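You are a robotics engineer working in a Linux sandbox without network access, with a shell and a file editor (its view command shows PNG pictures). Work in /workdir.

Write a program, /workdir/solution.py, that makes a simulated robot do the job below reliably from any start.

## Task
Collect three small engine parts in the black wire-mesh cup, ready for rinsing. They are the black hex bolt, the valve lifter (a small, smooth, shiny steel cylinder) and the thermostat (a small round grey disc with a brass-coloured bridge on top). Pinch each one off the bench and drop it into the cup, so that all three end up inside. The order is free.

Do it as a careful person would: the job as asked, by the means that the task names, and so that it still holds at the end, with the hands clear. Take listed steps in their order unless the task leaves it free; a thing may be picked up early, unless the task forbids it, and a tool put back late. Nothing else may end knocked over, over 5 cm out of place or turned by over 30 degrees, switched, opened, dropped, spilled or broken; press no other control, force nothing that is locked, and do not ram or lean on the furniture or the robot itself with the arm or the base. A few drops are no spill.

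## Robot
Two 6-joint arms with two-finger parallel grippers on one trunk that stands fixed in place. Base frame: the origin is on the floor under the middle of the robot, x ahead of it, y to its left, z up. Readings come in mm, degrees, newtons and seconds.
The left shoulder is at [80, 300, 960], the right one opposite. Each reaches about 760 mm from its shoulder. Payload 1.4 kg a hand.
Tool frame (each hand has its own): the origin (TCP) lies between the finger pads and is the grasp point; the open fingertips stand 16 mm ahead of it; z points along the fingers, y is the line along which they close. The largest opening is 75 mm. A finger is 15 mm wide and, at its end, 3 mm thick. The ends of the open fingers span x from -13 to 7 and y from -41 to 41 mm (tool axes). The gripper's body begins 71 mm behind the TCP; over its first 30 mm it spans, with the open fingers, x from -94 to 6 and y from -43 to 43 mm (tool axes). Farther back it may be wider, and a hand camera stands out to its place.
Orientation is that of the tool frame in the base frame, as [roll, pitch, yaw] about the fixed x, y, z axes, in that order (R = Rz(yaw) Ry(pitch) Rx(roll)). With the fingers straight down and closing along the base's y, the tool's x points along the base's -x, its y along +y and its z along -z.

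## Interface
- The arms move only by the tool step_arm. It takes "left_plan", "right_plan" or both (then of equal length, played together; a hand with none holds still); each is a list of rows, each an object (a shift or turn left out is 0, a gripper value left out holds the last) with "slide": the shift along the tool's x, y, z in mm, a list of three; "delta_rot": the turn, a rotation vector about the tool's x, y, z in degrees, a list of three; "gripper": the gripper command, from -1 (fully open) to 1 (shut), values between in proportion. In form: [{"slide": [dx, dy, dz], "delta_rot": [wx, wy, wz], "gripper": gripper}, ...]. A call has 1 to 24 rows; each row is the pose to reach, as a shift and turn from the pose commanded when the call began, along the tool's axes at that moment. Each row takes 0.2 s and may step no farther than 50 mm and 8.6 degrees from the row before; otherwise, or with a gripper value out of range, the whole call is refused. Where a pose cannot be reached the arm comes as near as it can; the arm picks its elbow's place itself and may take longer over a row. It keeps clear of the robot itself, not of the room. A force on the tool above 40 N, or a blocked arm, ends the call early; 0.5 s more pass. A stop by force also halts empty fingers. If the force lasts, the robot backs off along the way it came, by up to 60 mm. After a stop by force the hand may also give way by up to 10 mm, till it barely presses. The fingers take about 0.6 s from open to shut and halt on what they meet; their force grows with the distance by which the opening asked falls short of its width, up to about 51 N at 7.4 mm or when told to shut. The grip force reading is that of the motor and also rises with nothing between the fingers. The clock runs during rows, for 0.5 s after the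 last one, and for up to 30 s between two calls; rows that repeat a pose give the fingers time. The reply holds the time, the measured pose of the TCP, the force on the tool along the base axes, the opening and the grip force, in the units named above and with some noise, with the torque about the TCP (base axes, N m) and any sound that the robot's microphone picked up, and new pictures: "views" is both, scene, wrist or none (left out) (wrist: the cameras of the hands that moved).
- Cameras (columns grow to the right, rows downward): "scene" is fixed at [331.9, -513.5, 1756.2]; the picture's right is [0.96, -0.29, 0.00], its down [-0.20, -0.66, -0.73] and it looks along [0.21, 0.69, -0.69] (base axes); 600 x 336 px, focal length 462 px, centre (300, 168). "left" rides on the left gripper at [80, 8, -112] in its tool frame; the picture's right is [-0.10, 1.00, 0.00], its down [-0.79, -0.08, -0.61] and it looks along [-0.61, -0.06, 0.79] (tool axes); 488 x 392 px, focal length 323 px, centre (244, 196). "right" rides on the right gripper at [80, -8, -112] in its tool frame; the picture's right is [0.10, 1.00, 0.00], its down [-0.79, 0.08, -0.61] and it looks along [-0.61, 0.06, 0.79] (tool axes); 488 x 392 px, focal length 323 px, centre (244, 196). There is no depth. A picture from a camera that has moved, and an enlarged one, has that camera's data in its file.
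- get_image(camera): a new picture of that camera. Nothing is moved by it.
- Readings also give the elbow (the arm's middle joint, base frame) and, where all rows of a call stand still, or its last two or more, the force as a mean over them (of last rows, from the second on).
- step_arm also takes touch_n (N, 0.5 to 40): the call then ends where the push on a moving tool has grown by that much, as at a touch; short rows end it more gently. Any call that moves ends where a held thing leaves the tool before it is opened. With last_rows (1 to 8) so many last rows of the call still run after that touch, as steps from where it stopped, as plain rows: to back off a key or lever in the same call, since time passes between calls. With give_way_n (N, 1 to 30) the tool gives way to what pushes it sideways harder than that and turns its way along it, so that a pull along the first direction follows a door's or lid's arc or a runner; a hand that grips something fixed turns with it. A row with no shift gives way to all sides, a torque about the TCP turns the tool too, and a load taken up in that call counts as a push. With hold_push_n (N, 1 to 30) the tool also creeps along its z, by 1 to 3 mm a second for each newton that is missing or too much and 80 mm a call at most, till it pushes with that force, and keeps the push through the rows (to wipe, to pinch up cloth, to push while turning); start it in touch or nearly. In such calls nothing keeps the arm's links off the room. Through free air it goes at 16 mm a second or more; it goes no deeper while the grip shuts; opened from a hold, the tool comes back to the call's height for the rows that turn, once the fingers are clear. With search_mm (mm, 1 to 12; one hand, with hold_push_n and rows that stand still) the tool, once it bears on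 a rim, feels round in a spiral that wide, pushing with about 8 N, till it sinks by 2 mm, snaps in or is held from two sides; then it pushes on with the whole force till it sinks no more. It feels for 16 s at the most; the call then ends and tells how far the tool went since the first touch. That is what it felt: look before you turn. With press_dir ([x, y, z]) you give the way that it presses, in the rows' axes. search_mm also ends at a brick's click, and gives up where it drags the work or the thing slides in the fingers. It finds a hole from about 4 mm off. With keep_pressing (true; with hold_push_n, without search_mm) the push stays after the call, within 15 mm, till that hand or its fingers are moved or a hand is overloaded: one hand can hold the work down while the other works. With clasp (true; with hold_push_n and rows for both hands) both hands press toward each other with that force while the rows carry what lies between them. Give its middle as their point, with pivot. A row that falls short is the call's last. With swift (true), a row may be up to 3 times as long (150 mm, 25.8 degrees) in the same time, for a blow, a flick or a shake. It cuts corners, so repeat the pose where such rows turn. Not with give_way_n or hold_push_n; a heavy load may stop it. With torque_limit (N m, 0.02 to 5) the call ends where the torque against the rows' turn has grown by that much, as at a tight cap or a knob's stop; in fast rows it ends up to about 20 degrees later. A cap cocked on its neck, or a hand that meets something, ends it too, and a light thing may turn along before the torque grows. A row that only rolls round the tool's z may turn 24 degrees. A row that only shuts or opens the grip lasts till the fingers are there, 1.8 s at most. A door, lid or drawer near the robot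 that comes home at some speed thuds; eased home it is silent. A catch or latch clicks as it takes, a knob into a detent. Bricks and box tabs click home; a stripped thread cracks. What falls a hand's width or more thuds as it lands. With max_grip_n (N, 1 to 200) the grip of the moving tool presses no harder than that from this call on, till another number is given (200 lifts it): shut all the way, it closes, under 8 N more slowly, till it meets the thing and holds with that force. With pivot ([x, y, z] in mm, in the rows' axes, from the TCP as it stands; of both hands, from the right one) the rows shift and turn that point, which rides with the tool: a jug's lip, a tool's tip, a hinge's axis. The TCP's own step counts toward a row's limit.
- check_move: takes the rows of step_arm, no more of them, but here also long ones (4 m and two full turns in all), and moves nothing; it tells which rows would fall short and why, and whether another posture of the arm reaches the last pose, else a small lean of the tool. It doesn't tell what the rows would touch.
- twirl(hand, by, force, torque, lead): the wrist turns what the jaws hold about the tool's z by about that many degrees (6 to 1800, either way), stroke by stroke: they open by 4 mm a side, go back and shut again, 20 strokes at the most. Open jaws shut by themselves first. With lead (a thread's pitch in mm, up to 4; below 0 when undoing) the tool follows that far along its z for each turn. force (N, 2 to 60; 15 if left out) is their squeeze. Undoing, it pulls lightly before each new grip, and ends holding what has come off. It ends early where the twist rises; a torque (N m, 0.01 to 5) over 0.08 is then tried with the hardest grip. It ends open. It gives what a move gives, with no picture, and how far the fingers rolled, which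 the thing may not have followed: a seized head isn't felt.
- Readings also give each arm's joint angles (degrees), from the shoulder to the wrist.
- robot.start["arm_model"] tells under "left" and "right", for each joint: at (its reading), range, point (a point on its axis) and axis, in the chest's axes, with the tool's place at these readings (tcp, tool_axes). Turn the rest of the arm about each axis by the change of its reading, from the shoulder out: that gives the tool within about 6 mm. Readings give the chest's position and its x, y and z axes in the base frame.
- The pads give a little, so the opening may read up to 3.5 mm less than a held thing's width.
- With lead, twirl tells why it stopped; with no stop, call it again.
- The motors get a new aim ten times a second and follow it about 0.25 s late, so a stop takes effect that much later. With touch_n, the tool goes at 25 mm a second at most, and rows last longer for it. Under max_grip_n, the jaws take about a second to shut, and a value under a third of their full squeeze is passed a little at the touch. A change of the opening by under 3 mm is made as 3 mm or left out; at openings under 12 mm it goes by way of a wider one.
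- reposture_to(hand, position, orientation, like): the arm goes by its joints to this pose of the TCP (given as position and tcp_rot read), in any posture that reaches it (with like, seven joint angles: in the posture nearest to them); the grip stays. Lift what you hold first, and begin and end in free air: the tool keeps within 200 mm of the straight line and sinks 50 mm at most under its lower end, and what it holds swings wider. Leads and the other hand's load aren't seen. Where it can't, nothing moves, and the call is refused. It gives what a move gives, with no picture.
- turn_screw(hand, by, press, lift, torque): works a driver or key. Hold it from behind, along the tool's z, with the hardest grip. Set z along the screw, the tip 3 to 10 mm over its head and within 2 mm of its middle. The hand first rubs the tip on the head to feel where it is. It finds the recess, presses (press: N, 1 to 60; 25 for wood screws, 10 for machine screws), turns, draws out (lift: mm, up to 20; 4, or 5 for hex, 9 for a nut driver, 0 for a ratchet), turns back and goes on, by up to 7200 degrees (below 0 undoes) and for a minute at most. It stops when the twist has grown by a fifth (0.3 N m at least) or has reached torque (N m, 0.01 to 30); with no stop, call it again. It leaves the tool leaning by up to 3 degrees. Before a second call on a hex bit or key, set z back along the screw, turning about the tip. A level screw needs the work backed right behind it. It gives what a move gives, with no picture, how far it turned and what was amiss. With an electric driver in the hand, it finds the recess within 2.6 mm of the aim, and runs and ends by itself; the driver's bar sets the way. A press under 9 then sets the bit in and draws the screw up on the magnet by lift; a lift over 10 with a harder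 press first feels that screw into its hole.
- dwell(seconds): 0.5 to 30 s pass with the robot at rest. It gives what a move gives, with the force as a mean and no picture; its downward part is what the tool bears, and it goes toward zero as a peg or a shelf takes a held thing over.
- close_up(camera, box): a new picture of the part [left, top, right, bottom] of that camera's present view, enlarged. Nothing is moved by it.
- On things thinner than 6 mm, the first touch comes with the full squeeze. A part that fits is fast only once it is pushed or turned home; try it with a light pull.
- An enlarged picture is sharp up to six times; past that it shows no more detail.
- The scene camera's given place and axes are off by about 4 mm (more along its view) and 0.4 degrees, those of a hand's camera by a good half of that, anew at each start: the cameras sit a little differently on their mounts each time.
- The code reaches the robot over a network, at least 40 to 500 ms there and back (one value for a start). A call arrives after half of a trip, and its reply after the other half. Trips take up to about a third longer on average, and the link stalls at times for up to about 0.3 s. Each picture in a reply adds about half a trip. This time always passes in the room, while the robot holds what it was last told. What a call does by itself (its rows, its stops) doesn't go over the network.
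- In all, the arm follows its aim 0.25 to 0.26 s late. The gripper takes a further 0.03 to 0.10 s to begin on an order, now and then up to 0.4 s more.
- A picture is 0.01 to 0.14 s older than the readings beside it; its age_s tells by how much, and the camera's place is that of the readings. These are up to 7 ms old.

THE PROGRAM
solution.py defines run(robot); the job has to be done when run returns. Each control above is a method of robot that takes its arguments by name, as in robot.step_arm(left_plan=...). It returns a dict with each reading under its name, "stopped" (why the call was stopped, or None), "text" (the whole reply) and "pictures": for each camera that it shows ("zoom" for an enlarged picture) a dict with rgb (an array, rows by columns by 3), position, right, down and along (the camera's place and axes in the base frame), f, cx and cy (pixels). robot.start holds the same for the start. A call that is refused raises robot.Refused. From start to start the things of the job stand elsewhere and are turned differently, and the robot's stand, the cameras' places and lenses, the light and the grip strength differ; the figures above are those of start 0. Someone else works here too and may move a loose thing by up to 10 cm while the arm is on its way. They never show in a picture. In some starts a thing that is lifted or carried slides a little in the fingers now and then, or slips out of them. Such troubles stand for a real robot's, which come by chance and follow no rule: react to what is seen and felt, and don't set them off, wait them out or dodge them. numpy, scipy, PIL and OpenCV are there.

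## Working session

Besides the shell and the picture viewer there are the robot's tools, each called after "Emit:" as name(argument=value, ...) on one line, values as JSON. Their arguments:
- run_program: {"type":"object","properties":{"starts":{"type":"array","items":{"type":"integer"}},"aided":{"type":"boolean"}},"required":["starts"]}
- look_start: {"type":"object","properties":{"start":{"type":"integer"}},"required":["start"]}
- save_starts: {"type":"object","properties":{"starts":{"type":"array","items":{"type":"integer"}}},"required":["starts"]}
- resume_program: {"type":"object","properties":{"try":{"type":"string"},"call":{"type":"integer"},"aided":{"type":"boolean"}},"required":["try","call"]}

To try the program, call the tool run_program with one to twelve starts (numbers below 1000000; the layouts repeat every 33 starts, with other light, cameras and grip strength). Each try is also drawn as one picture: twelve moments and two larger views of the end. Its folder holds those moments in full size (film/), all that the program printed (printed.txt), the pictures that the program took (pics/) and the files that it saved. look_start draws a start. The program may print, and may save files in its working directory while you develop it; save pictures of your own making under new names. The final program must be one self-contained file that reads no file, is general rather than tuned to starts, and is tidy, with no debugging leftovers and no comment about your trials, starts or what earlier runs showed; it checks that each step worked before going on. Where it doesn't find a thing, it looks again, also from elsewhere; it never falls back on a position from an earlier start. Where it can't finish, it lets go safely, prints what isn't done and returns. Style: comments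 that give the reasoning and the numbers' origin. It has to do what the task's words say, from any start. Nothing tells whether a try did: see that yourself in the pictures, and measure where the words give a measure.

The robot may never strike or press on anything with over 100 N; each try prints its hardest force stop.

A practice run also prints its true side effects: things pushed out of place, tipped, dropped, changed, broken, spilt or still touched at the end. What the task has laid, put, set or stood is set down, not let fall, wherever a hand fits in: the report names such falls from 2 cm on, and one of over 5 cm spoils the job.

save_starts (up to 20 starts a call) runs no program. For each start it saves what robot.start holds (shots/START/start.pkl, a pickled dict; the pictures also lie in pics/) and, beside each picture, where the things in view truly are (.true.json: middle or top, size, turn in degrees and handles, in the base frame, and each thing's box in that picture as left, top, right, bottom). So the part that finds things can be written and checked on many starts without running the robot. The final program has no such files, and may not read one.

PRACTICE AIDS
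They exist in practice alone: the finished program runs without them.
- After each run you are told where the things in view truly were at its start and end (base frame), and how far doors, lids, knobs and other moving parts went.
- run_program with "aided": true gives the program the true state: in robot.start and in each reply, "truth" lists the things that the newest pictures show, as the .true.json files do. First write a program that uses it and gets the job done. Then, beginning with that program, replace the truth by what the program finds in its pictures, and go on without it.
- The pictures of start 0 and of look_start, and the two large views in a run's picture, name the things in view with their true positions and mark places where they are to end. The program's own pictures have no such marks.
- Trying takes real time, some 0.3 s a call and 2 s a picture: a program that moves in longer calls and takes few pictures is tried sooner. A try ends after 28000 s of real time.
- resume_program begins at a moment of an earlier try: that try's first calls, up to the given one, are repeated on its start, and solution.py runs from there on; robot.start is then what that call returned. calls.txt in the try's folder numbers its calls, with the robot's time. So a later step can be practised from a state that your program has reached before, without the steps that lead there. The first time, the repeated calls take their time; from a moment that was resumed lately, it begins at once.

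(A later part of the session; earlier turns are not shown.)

```bash
cd /workdir && wc -l src/* && cat src/10_geometry.py src/20_shapes.py src/25_kinds.py
```

```text
   46 src/10_geometry.py
   65 src/20_shapes.py
  106 src/25_kinds.py
  237 src/30_vision.py
  123 src/40_kinematics.py
  170 src/45_arm.py
  172 src/50_planner.py
  129 src/55_world.py
  339 src/60_job.py
 1387 total
import itertools
from collections import namedtuple

import cv2
import numpy as np
from scipy.optimize import least_squares
from scipy.spatial import ConvexHull
from scipy.spatial.transform import Rotation

UP = np.array([0.0, 0.0, 1.0])


class Setback(Exception):
    """A step did not work. The job takes stock and goes on from what is true now."""


def euler(axes, degrees):
    return Rotation.from_euler(axes, degrees, degrees=True).as_matrix()


def turn(rotvec):
    return Rotation.from_rotvec(rotvec, degrees=True).as_matrix()


def rotvec(matrix):
    return Rotation.from_matrix(matrix).as_rotvec(degrees=True)


def unit(v):
    return v / (np.linalg.norm(v, axis=-1, keepdims=True) + 1e-12)


def into(origin, axes):
    """The motion (rotation, shift) that expresses base coordinates in the frame at this pose."""
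    return axes.T, -origin @ axes


def bearing(v):
    return np.degrees(np.arctan2(v[..., 1], v[..., 0]))


def grid(*axes):
    """Every combination of the given values, one to a row."""
    return np.stack(np.meshgrid(*axes, indexing="ij"), -1).reshape(-1, len(axes)).astype(float)


# -------------------------------------------------------------------- shapes
# Light and colour cast vary and steel mirrors its surroundings, so things are
# recognised by their outlines. An edge sample is a row of 13 numbers: its
# place, its direction, the normals of its two faces, and whether it is sharp.


def circle(radius, z, corners=32):
    a = (np.arange(corners) + 0.5) * 2 * np.pi / corners
    return np.c_[radius * np.cos(a), radius * np.sin(a), np.full(corners, z)]


def prism(low, high, spacing=2.5, solid=True, rims=(True, True)):
    """The convex piece between two polygons, as (edge samples, planes of its faces).

    `rims` tells which of the two polygons show as edges.
    """
    n = len(low)
    on = np.vstack([low, low[0], high[0]])
    normals = unit(np.vstack([np.cross(np.roll(low, -1, 0) - low, high - low),
                              np.cross(*np.diff(low[:3], axis=0)), np.cross(*np.diff(high[:3], axis=0))]))
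    normals *= np.sign(((on - (low + high).mean(0) / 2) * normals).sum(1))[:, None]
    samples = []
    for i in range(n):
        j = (i + 1) % n
        edges = (low[i], low[j], n, True), (high[i], high[j], n + 1, True), (low[j], high[j], j, n <= 6)
        for a, b, other, sharp in itertools.compress(edges, (*rims, True)):
            count = max(1, round(np.linalg.norm(b - a) / spacing))
            samples += [np.r_[a + (b - a) * s, unit(b - a), normals[i], normals[other], sharp]
                        for s in (np.arange(count) + 0.5) / count]
    return np.array(samples), np.c_[normals, (normals * on).sum(1)] if solid else None


def cylinder(radius, z0, z1, corners=32, **how):
    return prism(circle(radius, z0, corners), circle(radius, z1, corners), **how)


def mark(radius, centre, normal=UP, count=24):
    """A circle on a face, such as the mouth of a hole."""
    axes = Rotation.align_vectors([normal], [UP])[0].as_matrix()
    spokes, normals = circle(1, 0, count) @ axes.T, np.tile(normal, (count, 1))
    return np.c_[centre + radius * spokes, np.cross(normal, spokes), normals, normals, np.ones(count)], None


class Shape:
    def __init__(self, *pieces):
        self.samples = np.vstack([samples for samples, _ in pieces])
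        self.piece = np.repeat(np.arange(len(pieces)), [len(samples) for samples, _ in pieces])
        self.solids = [planes for _, planes in pieces if planes is not None]

    def visible(self, eye):
        """The edge samples seen from a point, and weights: silhouettes show more surely than creases."""
        s = self.samples
        first, second = (((eye - s[:, :3]) * s[:, k:k + 3]).sum(1) > 0 for k in (6, 9))
        index = np.flatnonzero((first != second) | (first & (s[:, 12] > 0)))
        for planes in self.solids:
            # Clip the sight lines by the piece, shrunk so that it hides none of its own edges.
            near = s[index, :3] @ planes[:, :3].T - planes[:, 3] + 0.2
            far = planes[:, :3] @ eye - planes[:, 3] + 0.2
            crossing = near / (near - far + 1e-12)
            enter = np.where(near > 0, np.where(far > 0, 9, crossing), 0).max(1)
            leave = np.where((far > 0) & (near <= 0), crossing, 1).min(1)
            index = index[enter >= leave]
        return index, np.where(first != second, 1.0, 0.5)[index]


def thermostat_shape():
    """A disc on a stub, under a bridge of two bars of diamond section that rise 14.4 mm over 20 mm."""
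    section = np.array([[1.5, 0, 2.1], [0, 2.45, 0], [-1.5, 0, -2.1], [0, -2.45, 0]])
    bars = [prism((section + [20.1, 0, 1.7]) * side, (section + 16.1 * UP) * side) for side in ([1, 1, 1], [-1, 1, 1])]
    return Shape(cylinder(13.1, -18.3, -1), cylinder(26.1, -1.45, 1.45), *bars)


def lifter_shape():
    """A rod with a waist and a socket. The step above the waist has like shades on both sides."""
    return Shape(cylinder(10.5, -24, -4.5), cylinder(9.6, -4.5, 6.5, rims=(False, False)),
                 cylinder(10.5, 6.5, 24, rims=(False, True)), mark(7.6, 24 * UP))


def gear_shape():
    tooth = np.array([[39.5, -4.4, -12], [44.5, -2, -12], [44.5, 2, -12], [39.5, 4.4, -12]])
    feet = tooth @ euler("z", np.arange(0, 360, 20)[:, None])
    teeth = np.vstack([prism(foot, foot + 14 * UP, spacing=5)[0] for foot in feet])
    return Shape((teeth[np.hypot(teeth[:, 0], teeth[:, 1]) > 40], cylinder(39, -12, 2)[1]),
                 cylinder(22, 1.9, 11, spacing=4), mark(14, 12 * UP))


def pump_shape():
    spout = [circle(17.5, x, 16) @ euler("y", 90).T - 21 * UP for x in (55, 132)]
    return Shape(cylinder(70, -45, -39, spacing=7), cylinder(56, -39, -20, spacing=10),
                 prism(circle(56, -20), circle(22, 23), spacing=8), cylinder(36, 41, 45.7, spacing=4),
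                 prism(*spout, spacing=4))


def head_shape():
    """One end of the cylinder head: x runs out of its end face, -y out of its chambers."""
    foot = np.array([[60.0, -55, -95], [60, 55, -95], [-420, 55, -95], [-420, -55, -95]])
    samples, planes = prism(foot, foot + 190 * UP, spacing=8)
    return Shape((samples[samples[:, 0] > -70], planes), mark(14, [60, 0, -33], [1, 0, 0], 12),
                 mark(21, [-15, 0, 97]), mark(44, [-15, -55, 0], [0, -1, 0], 70))


# A rest is one way to lie: the tilt of the thing's axis, the height of its
# origin over the bench, and the spins about that axis and the headings to try.
# They are spaced so that none leaves the outline more than about 2 mm out.
Rest = namedtuple("Rest", "tilt height spins headings", defaults=([0], [0]))
# The usual rest comes first. `pixel` is the mm to a pixel at which the thing is
# sought. `sure` is the support that tells it from look-alikes; it is lower for
# things whose edges are faint. `width` is a part's width in the fingers.
# `blocks` is the room that a larger thing takes up: (offset along its heading,
# half length, half width, rounding, top over its origin). All sizes are
# measured on the things, in mm.
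Kind = namedtuple("Kind", "shape rests pixel sure width blocks", defaults=[None, None])
ALL_ROUND = range(0, 360, 10)
KINDS = {
    "cup": Kind(Shape(cylinder(40.3, -49, -41, 48, solid=False, spacing=5),
                      cylinder(40.6, 41.8, 47.7, 48, solid=False, spacing=5)),
                [Rest(0, 49)], 1.5, 0.52, blocks=[(0, 0, 0, 41, 49)]),
    # With its end facing away, the head shows only lines that any edge would match.
    "head": Kind(head_shape(), [Rest(0, 95, [0], range(44, 317, 8))], 3.5, 0.62, blocks=[(-180, 240, 55, 0, 97)]),
    "pump": Kind(pump_shape(), [Rest(0, 45, [0], range(0, 360, 8))], 2.8, 0.43,
                 blocks=[(0, 0, 0, 84, -39), (0, 0, 0, 56, -5), (0, 0, 0, 44, 49), (90, 45, 19, 0, -2)]),
    "gear": Kind(gear_shape(), [Rest(0, 12, range(0, 20, 3))], 1.2, 0.42,
                 blocks=[(0, 0, 0, 44, 2), (0, 0, 0, 22, 12)]),
    "thermostat": Kind(thermostat_shape(),
                       [Rest(0, 18.5, range(0, 180, 15)), Rest(52, 21.6, [0, 45, 90, 135], range(0, 360, 15)),
                        Rest(146, 15.9, [90], range(0, 360, 15))], 1.3, 0.54, width=52),
    "bolt": Kind(Shape(cylinder(10.5, -33.8, -26.8, 6), cylinder(5.5, -27, 33.6, 16)),
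                 [Rest(93.5, 7.5, [0], ALL_ROUND), Rest(0, 34, [0, 20, 40])], 1.5, 0.66, width=12),
    "lifter": Kind(lifter_shape(), [Rest(0, 24), Rest(90, 10.5, [0], ALL_ROUND), Rest(180, 24)], 0.9, 0.51, width=21),
}
# The broad thermostat had best lie at the bottom, so that nothing piles up to the rim.
PARTS = ("thermostat", "bolt", "lifter")


class Thing:
    """A thing of one of the kinds, in one of its rests, at a pose."""

    def __init__(self, name, rest, place, axes, score=0.0):
        self.name, self.rest, self.place, self.axes, self.score = name, rest, place, axes, score
        self.kind = KINDS[name]

    def moved(self, rotation, shift):
        return Thing(self.name, self.rest, rotation @ self.place + shift, rotation @ self.axes, self.score)

    def tilt_to(self, direction, degrees):
        """Turn the thing the shortest way until its axis makes this angle with a direction."""
        excess = np.degrees(np.arccos(np.clip(self.axes[:, 2] @ direction, -1, 1))) - degrees
        self.axes = turn(excess * unit(np.cross(self.axes[:, 2], direction))) @ self.axes

    def outline(self, eye):
        """Points, directions, weights and piece numbers of the edges seen from a point."""
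        index, weights = self.kind.shape.visible((eye - self.place) @ self.axes)
        s = self.kind.shape.samples[index]
        return s[:, :3] @ self.axes.T + self.place, s[:, 3:6] @ self.axes.T, weights, self.kind.shape.piece[index]

    def points(self):
        """Points on its surface, about 6 mm apart."""
        local = self.kind.shape.samples[:, :3]
        return local[np.unique(np.rint(local / 6), axis=0, return_index=True)[1]] @ self.axes.T + self.place

    def blocks(self):
        if self.kind.blocks:
            heading = self.axes[:2, 0]
            return [(*(self.place[:2] + offset * heading), bearing(heading), *foot, self.place[2] + top)
                    for offset, *foot, top in self.kind.blocks]
        points = self.points()
        centre, size, yaw = cv2.minAreaRect(points[:, :2].astype(np.float32))
        rounding = min(size) / 3
        return [(*centre, yaw, *(np.array(size) / 2 - rounding), rounding, points[:, 2].max())]
```

```bash
cd /workdir && cat src/30_vision.py
```

```text
# -------------------------------------------------------------------- vision

# Pictures are compared in log brightness, where an edge is as strong in shade
# as in light. Grain gives slopes of about 0.004 a pixel; from three times
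# that an edge counts, and a stronger one counts little more.
EDGE_SLOPE = 0.012


class View:
    """A picture with its camera. The rows of `axes` are the picture's right, down and along."""

    def __init__(self, picture):
        self.rgb = np.ascontiguousarray(picture["rgb"])
        self.eye = np.array(picture["position"], float)
        self.axes = Rotation.from_matrix([picture[k] for k in ("right", "down", "along")]).as_matrix()
        self.focal = float(picture["f"])
        self.centre = np.array([picture["cx"], picture["cy"]]) - 0.5  # to array indices
        lifted = self.rgb.astype(np.float32) + 20  # keeps the grain of black parts from counting
        self.smooth, self.log = cv2.GaussianBlur(lifted, (0, 0), 0.7), np.log(lifted)
        self.blur, self.blurred = 0, self.log
        self.edges = edge_field(self.log)
        self.clear = np.ones(self.rgb.shape[:2], np.float32)  # 0 where the hand is in the way

    def move(self, rotation, shift):
        self.eye, self.axes = rotation @ self.eye + shift, self.axes @ rotation.T

    def cover(self, points):
        corners = cv2.convexHull(np.clip(self.project(points), -3e4, 3e4).astype(np.int32))
        cv2.fillConvexPoly(self.clear, corners, 0)

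    def project(self, points):
        local = (points - self.eye) @ self.axes.T
        return self.centre + self.focal * local[..., :2] / np.maximum(local[..., 2:], 1e-3)

    def rays(self, pixels):
        flat = (np.atleast_2d(pixels) - self.centre) / self.focal
        return unit(np.c_[flat, np.ones(len(flat))] @ self.axes)

    def scale(self, point):
        """Pixels to a mm at a point."""
        return self.focal / np.linalg.norm(point - self.eye)

    def sees(self, points):
        return sample(self.clear, self.project(np.atleast_2d(points)), cv2.BORDER_CONSTANT) > 0.99

    def redrawn(self, axes, focal, half):
        """The edge field as a camera with other axes and focal length would see it, `half` pixels each way."""
        blur = round(0.4 * max(self.focal / focal - 1, 0), 1)
        if blur != self.blur:
            self.blur, self.blurred = blur, cv2.GaussianBlur(self.log, (0, 0), blur) if blur else self.log
        to_pixel = np.array([[self.focal, 0, self.centre[0]], [0, self.focal, self.centre[1]], [0, 0, 1]])
        warp = to_pixel @ self.axes @ axes.T @ [[1, 0, -half], [0, 1, -half], [0, 0, focal]]
        patch, clear = (cv2.warpPerspective(image, warp, (2 * half + 1,) * 2, borderMode=border,
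                                            flags=cv2.INTER_LINEAR | cv2.WARP_INVERSE_MAP)
                        for image, border in ((self.blurred, cv2.BORDER_REPLICATE),
                                              (self.clear, cv2.BORDER_CONSTANT)))
        return edge_field(patch) * clear[..., None]


def sample(image, pixels, border=cv2.BORDER_REPLICATE):
    if not pixels.size:
        return np.zeros(pixels.shape[:-1] + image.shape[2:])
    maps = np.clip(pixels, -1e4, 1e4).astype(np.float32).reshape(len(pixels), -1, 2)
    values = cv2.remap(image, maps, None, cv2.INTER_LINEAR, borderMode=border)
    return values.reshape(pixels.shape[:-1] + image.shape[2:])


def edge_field(log):
    """Each pixel's edge as (cos, sin) of twice its angle, so that clutter sums to nothing."""
    smooth = cv2.GaussianBlur(log, (0, 0), 0.9)
    gx, gy = (cv2.Sobel(smooth, cv2.CV_32F, dx, 1 - dx, scale=1 / 8) for dx in (1, 0))
    xx, yy, xy = ((a * b) @ np.full(3, 1 / 3, np.float32) for a, b in ((gx, gx), (gy, gy), (gx, gy)))
    return np.dstack([xx - yy, 2 * xy]) / (xx + yy + np.float32(EDGE_SLOPE ** 2))[..., None]


def doubled(normals):
    return np.c_[normals[:, 0] ** 2 - normals[:, 1] ** 2, 2 * normals[:, 0] * normals[:, 1]]


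def drawn(project, points, directions):
    """Where edge samples fall in a picture, and their normals there."""
    pixels = project(points)
    return pixels, unit(project(points + 0.1 * directions) - pixels)[:, ::-1] * [1, -1]


def search(view, name, rest, level, wanted, keep=5):
    """The best matches for a thing lying on a level, at places where wanted(place, slack) holds.

    The picture is cut into cells of 6 degrees, each redrawn as if looked at
    squarely. All cells at one slope then share their templates, and scale
    varies by only a few per cent within a cell.
    """
    kind, height, cell = KINDS[name], rest.height, 6.0
    poses = euler("zyz", grid(rest.spins, [rest.tilt], rest.headings))
    radius, matches = template_radius(kind), []
    for slope in np.arange(9, 90, cell):
        distance = (view.eye[2] - level - height) / np.sin(np.radians(slope))
        if distance < 60 + 1.5 * radius * kind.pixel:
            continue
        focal = distance / kind.pixel
        half = int(focal * np.radians(cell) * 0.55) + 2
        ahead = (euler("y", slope) @ [[0, 0, 1], [-1, 0, 0], [0, -1, 0]]).T
        templates = None
        count = int(360 / cell * np.cos(np.radians(slope - cell / 2))) + 1
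        for swing in euler("z", np.arange(count)[:, None] * 360 / count):
            axes = ahead @ swing.T
            probes = view.eye + (grid([-half, 0, half], [-half, 0, half], [focal]) * kind.pixel) @ axes
            if not (wanted(probes[4], 1.3 * half * kind.pixel / np.sin(np.radians(slope)))
                    and view.sees(probes).any()):
                continue
            if templates is None:
                templates = [template(Thing(name, rest, distance * UP, ahead @ p), focal, radius) for p in poses]
            field = view.redrawn(axes, focal, half + radius)
            peaks = [cv2.minMaxLoc(cv2.matchTemplate(field, t, cv2.TM_CCORR)) for t in templates]
            best = int(np.argmax([peak[1] for peak in peaks]))
            _, score, _, (u, v) = peaks[best]
            ray = np.array([u - half, v - half, focal]) @ axes
            place = view.eye + ray * (level + height - view.eye[2]) / ray[2]
            if wanted(place, 0):
                matches.append(Thing(name, rest, place, swing @ poses[best], score))
    return distinct(matches)[:keep]


def template_radius(kind):
    return int(1.15 * np.linalg.norm(kind.shape.samples[:, :3], axis=1).max() / kind.pixel) + 2


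def template(thing, focal, radius):
    """The edge field of a thing that is given in a camera's own frame, on its axis."""
    points, directions, weights, _ = thing.outline(np.zeros(3))
    pixels, normals = drawn(lambda p: focal * p[:, :2] / p[:, 2:], points, directions)
    u, v = np.clip(np.rint(pixels).astype(int) + radius, 0, 2 * radius).T
    field = np.zeros((2 * radius + 1, 2 * radius + 1, 2), np.float32)
    np.add.at(field, (v, u), doubled(normals) * weights[:, None] / weights.sum())
    return field


def distinct(things):
    """Best first, without those that are only a poorer match of the same thing."""
    kept = []
    for thing in sorted(things, key=lambda t: -t.score):
        if all(np.linalg.norm(thing.place - other.place) > 8 for other in kept):
            kept.append(thing)
    return kept


def track(view, thing, reach):
    """The thing, swung about the camera by up to `reach` mm to where its outline matches best."""
    focal = np.linalg.norm(thing.place - view.eye) / thing.kind.pixel
    along = unit(thing.place - view.eye)
    axes = view.axes @ Rotation.align_vectors([view.axes[2]], [along])[0].as_matrix()
    radius, span = template_radius(thing.kind), int(reach / thing.kind.pixel) + 1
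    wanted = template(thing.moved(axes, -axes @ view.eye), focal, radius)
    u, v = cv2.minMaxLoc(cv2.matchTemplate(view.redrawn(axes, focal, radius + span), wanted, cv2.TM_CCORR))[3]
    rotation = turn(np.degrees(np.cross(along, unit(np.array([u - span, v - span, focal]) @ axes))))
    return thing.moved(rotation, view.eye - rotation @ view.eye)


def nearest_edges(view, pixels, normals, span):
    """How far along each normal the likeliest edge lies, within span pixels, and its strength."""
    steps = np.arange(-round(2 * span) - 2, round(2 * span) + 3) / 2
    lines = pixels[:, None] + normals[:, None] * steps[:, None]
    profile = sum(sample(view.smooth, lines + k * normals[:, None, ::-1] * [1, -1]) for k in (-1.5, 0, 1.5))
    profile /= profile.mean(1, keepdims=True)  # a logarithm would draw blurred edges to their dark side
    slope = np.sqrt(((profile[:, 2:] - profile[:, :-2]) ** 2).mean(2))
    before, at, after, steps = slope[:, :-2], slope[:, 1:-1], slope[:, 2:], steps[2:-2]
    # Beside a strong edge, the ripples of its shadow are not to win by being nearer.
    floor = np.maximum(1.5 * EDGE_SLOPE, 0.4 * at.max(1, keepdims=True))
    strength = at ** 2 / (at ** 2 + floor ** 2) * ((at >= before) & (at > after))
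    best = np.arange(len(pixels)), np.argmax(strength * np.exp(-(steps / span) ** 2), 1)
    vertex = 0.25 * (before - after)[best] / ((before - 2 * at + after)[best] - 1e-9)
    return steps[best[1]] + np.clip(vertex, -0.5, 0.5), strength[best]


def align(view, thing, tilt):
    """The thing with its outline laid on the picture's edges.

    A match from search or track is out by about 15 mm in depth and 10 degrees
    in heading and spin, and by `tilt` degrees from the upright.
    """
    axis = thing.axes[:, 2]
    doubt = np.diag([15.0, 15, 15, tilt, tilt, 10]) ** 2
    doubt[3:, 3:] += 10 ** 2 * np.outer(axis, axis)
    prior, x = np.linalg.inv(doubt), np.zeros(6)
    widest = 3 * max(1, thing.kind.pixel * view.scale(thing.place))
    for span in np.geomspace(widest, max(1.5, widest / 4), 8):
        points, directions, weights, _ = thing.outline(view.eye)
        pixels, normals = drawn(view.project, points, directions)
        offsets, strength = nearest_edges(view, pixels, normals, span)
        weights = weights * strength * view.sees(points)
        nudges = [*np.eye(3), *(np.radians(np.cross(a, points - thing.place)) for a in np.eye(3))]
        slopes = np.stack([((view.project(points + 0.01 * n) - pixels) * normals).sum(1) / 0.01 for n in nudges], 1)
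        step = np.zeros(6)
        for scale in (span, span / 2, span / 3, span / 3):
            w = weights / (1 + ((offsets - slopes @ step) / scale) ** 2)
            step = np.linalg.solve(slopes.T @ (slopes * w[:, None]) + prior, slopes.T @ (w * offsets) - prior @ x)
        x += step
        thing = Thing(thing.name, thing.rest, thing.place + step[:3], turn(step[3:]) @ thing.axes)
    return thing


def support(view, thing, share):
    """How well the picture bears a thing out, from 0 to 1: the share of its edges in place and in line.

    Look-alikes match in one piece only (a stud has no head, a bearing no
    bridge), so the weakest piece makes up a third of the figure. What lies
    outside the picture or behind the hand is left out, as long as `share` remains.
    """
    points, directions, weights, pieces = thing.outline(view.eye)
    pixels, normals = drawn(view.project, points, directions)
    offsets, strength = nearest_edges(view, pixels, normals, 3)
    in_line = (sample(view.edges, pixels) * doubled(normals)).sum(1)
    # The shapes leave out chamfers and the thread, about 0.5 mm.
    slack = np.hypot(0.8, 0.4 * thing.kind.pixel * view.scale(thing.place))
    shown = weights * view.sees(points)
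    found = shown * ((abs(offsets) < slack) & (strength > 0.1) & (in_line > 0.25))
    whole = found.sum() / max(shown.sum(), share * weights.sum(), 20)
    # A piece of which only a few samples show is taken to be like the whole.
    by_piece = (np.bincount(pieces, found) + 3 * whole) / (np.bincount(pieces, shown) + 3)
    edges = (2 * whole + by_piece.min(initial=whole)) / 3
    return 0.75 * edges + 0.25 * brassy(view, thing) if thing.name == "thermostat" else edges


def brassy(view, thermostat):
    """The share of a thermostat's stub and bridge that is warmer in colour than its grey disc.

    Brass and copper reflect over twice as much red as blue; blur and glare leave a fifth more.
    """
    points, directions, _, pieces = thermostat.outline(view.eye)
    pixels, normals = drawn(view.project, points, directions)
    beside = np.array([[-1.5], [0], [1.5]]) * view.scale(thermostat.place)
    colours = sample(view.smooth, pixels[:, None] + normals[:, None] * beside)
    warmth, shown = (colours[..., 0] / colours[..., 2]).max(1), view.sees(points)
    disc, metal = warmth[shown & (pieces == 1)], warmth[shown & (pieces != 1)]
    return np.mean(metal > 1.2 * np.median(disc)) if disc.size and metal.size else 0.0
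```

```bash
cd /workdir && cat src/40_kinematics.py src/45_arm.py
```

```text
# ---------------------------------------------------------------- kinematics
# A posture is six angles: swing about the upright, shoulder, elbow, wrist
# pitch, wrist yaw and roll. Lengths and ranges are those of arm_model, which
# is the same for both arms but for signs. `base` is where an arm is mounted.

BASES = {"left": np.array([60.0, 300, 960]), "right": np.array([60.0, -300, 960])}
SHOULDER_OFFSET, UPPER_ARM, WRIST_LINK = 20.0, 264.0, 74.0
FOREARM, FOREARM_CRANK = np.hypot(245, 60), np.degrees(np.arctan2(60, 245))
WRIST_TO_TCP = np.array([44.0, 0, 166.3])
TOOL_LEVEL = euler("y", 90)  # fingers ahead, camera underneath
# The ranges less about 3 degrees, which the friction allowance may use up.
# The elbow stays 9 degrees short of straight, which costs 1.6 mm of reach.
LOWEST = np.array([-140, -85, FOREARM_CRANK + 9, -85, -85, -115])
HIGHEST = np.array([140, 115, 140, 85, 85, 115])


def frames(base, q):
    """For postures q: the TCP, the tool's axes, and the elbow, wrist and wrist's axes."""
    q = np.atleast_2d(q)
    swing = euler("z", q[:, :1])
    slope = q[:, 1:2] + q[:, 2:3] - 90
    elbow = base + swing @ [SHOULDER_OFFSET, 0, 0] + swing @ euler("y", q[:, 1:2]) @ [0, 0, UPPER_ARM]
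    wrist = elbow + swing @ euler("y", slope - FOREARM_CRANK) @ [FOREARM, 0, 0]
    link = swing @ euler("y", slope + q[:, 3:4])
    axes = link @ euler("ZX", q[:, 4:6]) @ TOOL_LEVEL
    return wrist + link @ [WRIST_LINK, 0, 0] + axes @ WRIST_TO_TCP, axes, elbow, wrist, link


def pose_of(base, q):
    tcp, axes = frames(base, q)[:2]
    return tcp[0], axes[0]


def postures(base, tcp, axes):
    """The elbow-up postures for these tool poses, and which of them the arm can take."""
    axes = np.reshape(axes, (-1, 3, 3))
    centre = tcp - axes @ WRIST_TO_TCP - base
    swing = bearing(centre)
    m = euler("z", -swing[:, None]) @ axes @ TOOL_LEVEL.T
    pitch = np.arctan2(-m[:, 2, 0], m[:, 0, 0])
    yaw = np.arcsin(np.clip(m[:, 1, 0], -1, 1))
    roll = np.arctan2(-m[:, 1, 2], m[:, 1, 1])
    out = np.hypot(centre[:, 0], centre[:, 1]) - SHOULDER_OFFSET - WRIST_LINK * np.cos(pitch)
    up = centre[:, 2] + WRIST_LINK * np.sin(pitch)
    span = np.hypot(out, up)

    def corner(a, b, opposite):
        return np.degrees(np.arccos(np.clip((a * a + b * b - opposite ** 2) / (2 * a * b), -1, 1)))

    shoulder = 90 - np.degrees(np.arctan2(up, out)) - corner(UPPER_ARM, span, FOREARM)
    elbow = 180 - corner(UPPER_ARM, FOREARM, span) + FOREARM_CRANK
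    q = np.stack([swing, shoulder, elbow, np.degrees(pitch) - shoulder - elbow + 90,
                  np.degrees(yaw), np.degrees(roll)], 1)
    return q, ((q >= LOWEST) & (q <= HIGHEST)).all(1)


def tool_axes(heading, lean, roll=0):
    """Tool axes with the fingers leaning from straight down toward a heading; unrolled, the jaws are level."""
    return euler("ZYZ", np.stack(np.broadcast_arrays(heading, 180 - lean, roll), -1))


def dip(axes, opening):
    """How far the lower finger of a rolled hand is below the middle of the jaws."""
    return abs(axes[..., 2, 1]) * opening / 2


def backed_off(base, q, distance):
    """The postures with the tool drawn back along its fingers, and which of them the arm can take."""
    tcp, axes = frames(base, q)[:2]
    return postures(base, tcp - distance * axes[:, :, 2], axes)


def raised(q, degrees):
    """Lifting at the shoulder works even at full stretch. A degree is about 11 mm over the bench."""
    return q - degrees * np.eye(6)[1]


def hand_balls(base, opening):
    """The hand as balls (x, y, z, radius) in the tool frame, the fingers' first.

    The outline is from the gripper's given spans and from side and top views.
    """
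    balls = []
    # Along a finger: z, x of its slanting back, and its thickness.
    for z, back, thick in ((14.5, -7, 3), (5, -15, 5), (-7, -26, 9), (-22, -40, 14),
                           (-38, -56, 20), (-58, -94, 30)):
        r = thick / 2
        for x in np.linspace(6 - r, back + r, 2 + int(-back / 22)):
            balls += [(x, side * (opening / 2 + r), z, r) for side in (-1, 1)]
    balls += [(x, y, -80, 10) for x, y in grid([-85, -58, -30, -3], [-34, -11, 11, 34])]
    balls += [(-82, 0, -102, 18)] + [(-44, 0, z, 31) for z in (-110, -140, -170)]
    side = 9 * np.sign(base[1])
    balls += [(x, side, -121, 7) for x in (0, 20, 40, 60)] + [(88, side, -121, 16)]
    return np.array(balls, float)


def arm_balls(base, q, tool_balls):
    """Centres (posture, ball, xyz) and radii of the hand, the wrist's motors and the forearm."""
    tcp, axes, elbow, wrist, link = frames(base, q)
    centres = tcp[:, None] + tool_balls[:, :3] @ axes.transpose(0, 2, 1)
    links = [wrist + link @ [WRIST_LINK, 0, 62], wrist + link @ [30, 0, 20]]
    links += [wrist + (elbow - wrist) * s for s in (0, 0.2, 0.4, 0.7, 1)]
    return np.concatenate([centres, np.stack(links, 1)], 1), np.r_[tool_balls[:, 3], [42] * len(links)]


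def distance_to(blocks, points, hollow=False):
    """Distance from points to the nearest block: an upright prism with a rounded oblong foot.

    A block is (x, y, yaw, half length, half width, rounding, z of its top). A hollow one is a 3 mm wall.
    """
    nearest = np.full(points.shape[:-1], 1e3)
    for x, y, yaw, length, width, rounding, top in blocks:
        c, s = np.cos(np.radians(yaw)), np.sin(np.radians(yaw))
        dx, dy = points[..., 0] - x, points[..., 1] - y
        a, b = abs(c * dx + s * dy) - length, abs(c * dy - s * dx) - width
        flat = np.hypot(np.maximum(a, 0), np.maximum(b, 0)) + np.minimum(np.maximum(a, b), 0) - rounding
        flat = abs(flat + 1.5) - 1.5 if hollow else flat
        above = points[..., 2] - top
        gap = np.hypot(np.maximum(flat, 0), np.maximum(above, 0)) + np.minimum(np.maximum(flat, above), 0)
        nearest = np.minimum(nearest, gap)
    return nearest


# ---------------------------------------------------------- cameras and arms


class Camera:
    """A camera whose frame follows from some readings; the truth is `error` more than they say."""

    doubt = np.array([5, 5, 5, 0.4, 0.4, 0.4])  # as given for the scene camera, in mm and degrees

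    def __init__(self, robot, name):
        self.robot, self.name = robot, name
        self.read = np.r_[robot.start["pictures"][name]["position"], 0, 0, 0]
        self.error = np.zeros(len(self.doubt))

    def frames(self, readings):
        return readings[:, :3], turn(readings[:, 3:])

    def pose(self):
        origins, axes = self.frames((self.read + self.error)[None])
        return origins[0], axes[0]

    def covers(self):
        """Convex things that ride in front of the camera, as points in its frame."""
        return []

    def corrected(self, picture):
        view, (origins, axes) = View(picture), self.frames(self.read[None])
        view.move(*into(origins[0], axes[0]))
        for points in self.covers():
            view.cover(points)
        view.move(*self.pose()[::-1])
        return view

    def zoom(self, box):
        return self.robot.close_up(camera=self.name, box=[int(v) for v in box])["pictures"]["zoom"]

    def view(self, tiles=1):
        """The whole field, put together from tiles x tiles enlarged pictures if more detail is wanted."""
        whole = self.robot.get_image(camera=self.name)["pictures"][self.name]
        if tiles == 1:
            return self.corrected(whole)
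        height, width = np.array(whole["rgb"].shape[:2]) // tiles
        pictures, pieces = [], []
        for top, left in grid(np.arange(tiles) * height, np.arange(tiles) * width).astype(int):
            pictures.append(self.zoom([left, top, left + width, top + height]))
            # Each tile is exposed by itself; steps at the seams would pass for edges.
            wanted = whole["rgb"][top:top + height, left:left + width].mean((0, 1))
            pieces.append(pictures[-1]["rgb"] * np.float32((wanted + 1) / (pictures[-1]["rgb"].mean((0, 1)) + 1)))
        rows = [np.hstack(pieces[k:k + tiles]) for k in range(0, len(pieces), tiles)]
        return self.corrected({**pictures[0], "rgb": np.vstack(rows)})


FRICTION = np.array([0.2, 0.7, 0.3, 0.26, 0.28, 0.28])  # degrees by which each joint stays behind its command
BRISK, GENTLE = 40, 14  # mm a row
WIDEST, EMPTY = 75.0, 1.5  # mm; jaws that read less than EMPTY hold nothing


class Arm(Camera):
    """An arm, with its camera. Its readings are six joints and its base; postures given to it are true ones."""

    # Most of the given 2 to 6 degrees arise in the wrist, and the hand is most out in reach.
    doubt = np.array([0.5, 0.6, 0.5, 1.8, 1.8, 1.8, 8, 3, 3])

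    def __init__(self, robot, hand):
        super().__init__(robot, hand)
        self.side = np.sign(BASES[hand][1])
        self.signs = np.array([-self.side, 1, 1, 1, self.side, -self.side])
        self.held = None  # the part in the fingers, in the tool frame
        self.sag = np.zeros(6)  # what weight adds to the friction; learnt on the way
        self.note(robot.start)
        self.mount = into(*self.pose())
        self.lose_command()

    def frames(self, readings):
        return frames(readings[:, 6:], readings[:, :6])[:2]

    @property
    def base(self):
        return self.read[6:] + self.error[6:]

    def posture(self):
        return self.read[:6] + self.error[:6]

    def covers(self):
        finger = np.array([[x, self.width / 2 + y, z] for z, back, thick in ((18, -7, 5), (-58, -94, 34))
                           for x in (8, back) for y in (-2, thick)])
        hand = [finger, finger * [1, -1, 1], grid([-94, 8], [-72, 72], [-58, -80])]
        return hand + ([self.held.points()] if self.held else [])

    def own_view(self):
        """What the camera can see, in the tool frame."""
        view = View(self.robot.start["pictures"][self.name])
        view.move(*self.mount)
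        for points in self.covers():
            view.cover(points)
        return view

    def note(self, reply):
        # Of the seven angles read, the third is no real joint and the sixth is 90 when straight.
        joints = np.delete(reply[self.name + "_joint angles"], 2) - [0, 0, 0, 0, 90, 0]
        self.read = np.r_[joints * self.signs, BASES[self.name]]
        self.width = reply[self.name + "_grip_width"]

    def lose_command(self):
        """Rows count from the commanded pose, which no reading tells; it is near the measured one."""
        self.command, self.way, self.anchored = self.read[:6], np.zeros(6), False

    def anchor(self):
        """Command the present pose outright, so that it is known exactly."""
        tcp, axes = pose_of(BASES[self.name], self.command)
        joints = np.insert(self.command * self.signs + [0, 0, 0, 0, 90, 0], 2, 0)
        self.note(self.robot.reposture_to(
            hand=self.name, position=tcp.tolist(), like=joints.tolist(),
            orientation=Rotation.from_matrix(axes).as_euler("xyz", degrees=True).tolist()))
        self.anchored = True

    def step(self, rows):
        reply = self.robot.step_arm(**{self.name + "_plan": rows})
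        self.note(reply)
        # Friction and sag leave the hand up to 30 mm from its command; more means that it is held back.
        held_back = np.linalg.norm(np.diff(frames(self.base, [self.command, self.read[:6]])[0], axis=0)) > 45
        if reply["stopped"] or held_back:
            self.lose_command()
            raise Setback(reply["stopped"] or f"the {self.name} arm is held back")
        if any("out of reach" in key for key in reply):  # the robot then alters its command
            self.anchor()
        if self.held and self.width < EMPTY:
            raise Setback(f"the {self.held.name} has left the fingers")

    def grip(self, opening):
        if opening == 0 or abs(opening - self.width) > 3:
            self.step([{"gripper": float(1 - 2 * min(opening, WIDEST) / WIDEST)}] * 2)

    def drive(self, path, pace):
        """Move through postures in straight joint lines, leading each joint by its friction and sag."""
        here, commands = self.read[:6], [self.command]
        for goal in np.atleast_2d(path) - self.error[:6]:
            self.way = np.clip(self.way + (goal - here) / 0.4, -1, 1)  # friction builds up over 0.4 degrees
            aim = np.clip(goal + self.way * FRICTION + self.sag, LOWEST - 2, HIGHEST + 2)
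            commands += self.stages(commands[-1], aim, pace)
            here = goal
        for part in np.array_split(commands[1:], (len(commands) + 22) // 24):
            rotation, shift = into(*pose_of(self.base, self.command))
            self.command = part[-1]
            self.step([{"slide": (rotation @ tcp + shift).tolist(), "delta_rot": rotvec(rotation @ axes).tolist()}
                       for tcp, axes in zip(*frames(self.base, part)[:2])])
        # Where a joint sticks is partly chance, so only a part of what is left over is taken for sag.
        self.sag = np.clip(self.sag + 0.4 * (here - self.read[:6]), -1.5, 1.5)

    def stages(self, start, goal, pace):
        """Commands after start up to goal, easing in and out, within the pace and a row's 8.6 degrees."""
        for count in itertools.count(2):
            share = np.linspace(0, 1, count + 1)[:, None]
            q = start + (goal - start) * (share - 0.06 * np.sin(2 * np.pi * share))
            tcp, axes = frames(self.base, q)[:2]
            if (np.linalg.norm(np.diff(tcp, axis=0), axis=1).max() < pace
                    and np.linalg.norm(rotvec(axes[:-1].transpose(0, 2, 1) @ axes[1:]), axis=1).max() < 8.2):
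                return list(q[1:])

    def settle(self, q, within):
        """Move gently until the TCP is within so many mm of a posture's; gives what is left.

        Height counts less: the shoulder sticks and slips by some 4 mm, and a pinch forgives that.
        """
        for tries in itertools.count():
            miss = np.linalg.norm((self.pose()[0] - pose_of(self.base, q)[0]) * [1, 1, 0.4])
            if tries == 4 or (miss < within and abs(q - self.posture()).max() < 2):
                return miss
            self.drive(q, GENTLE)
```

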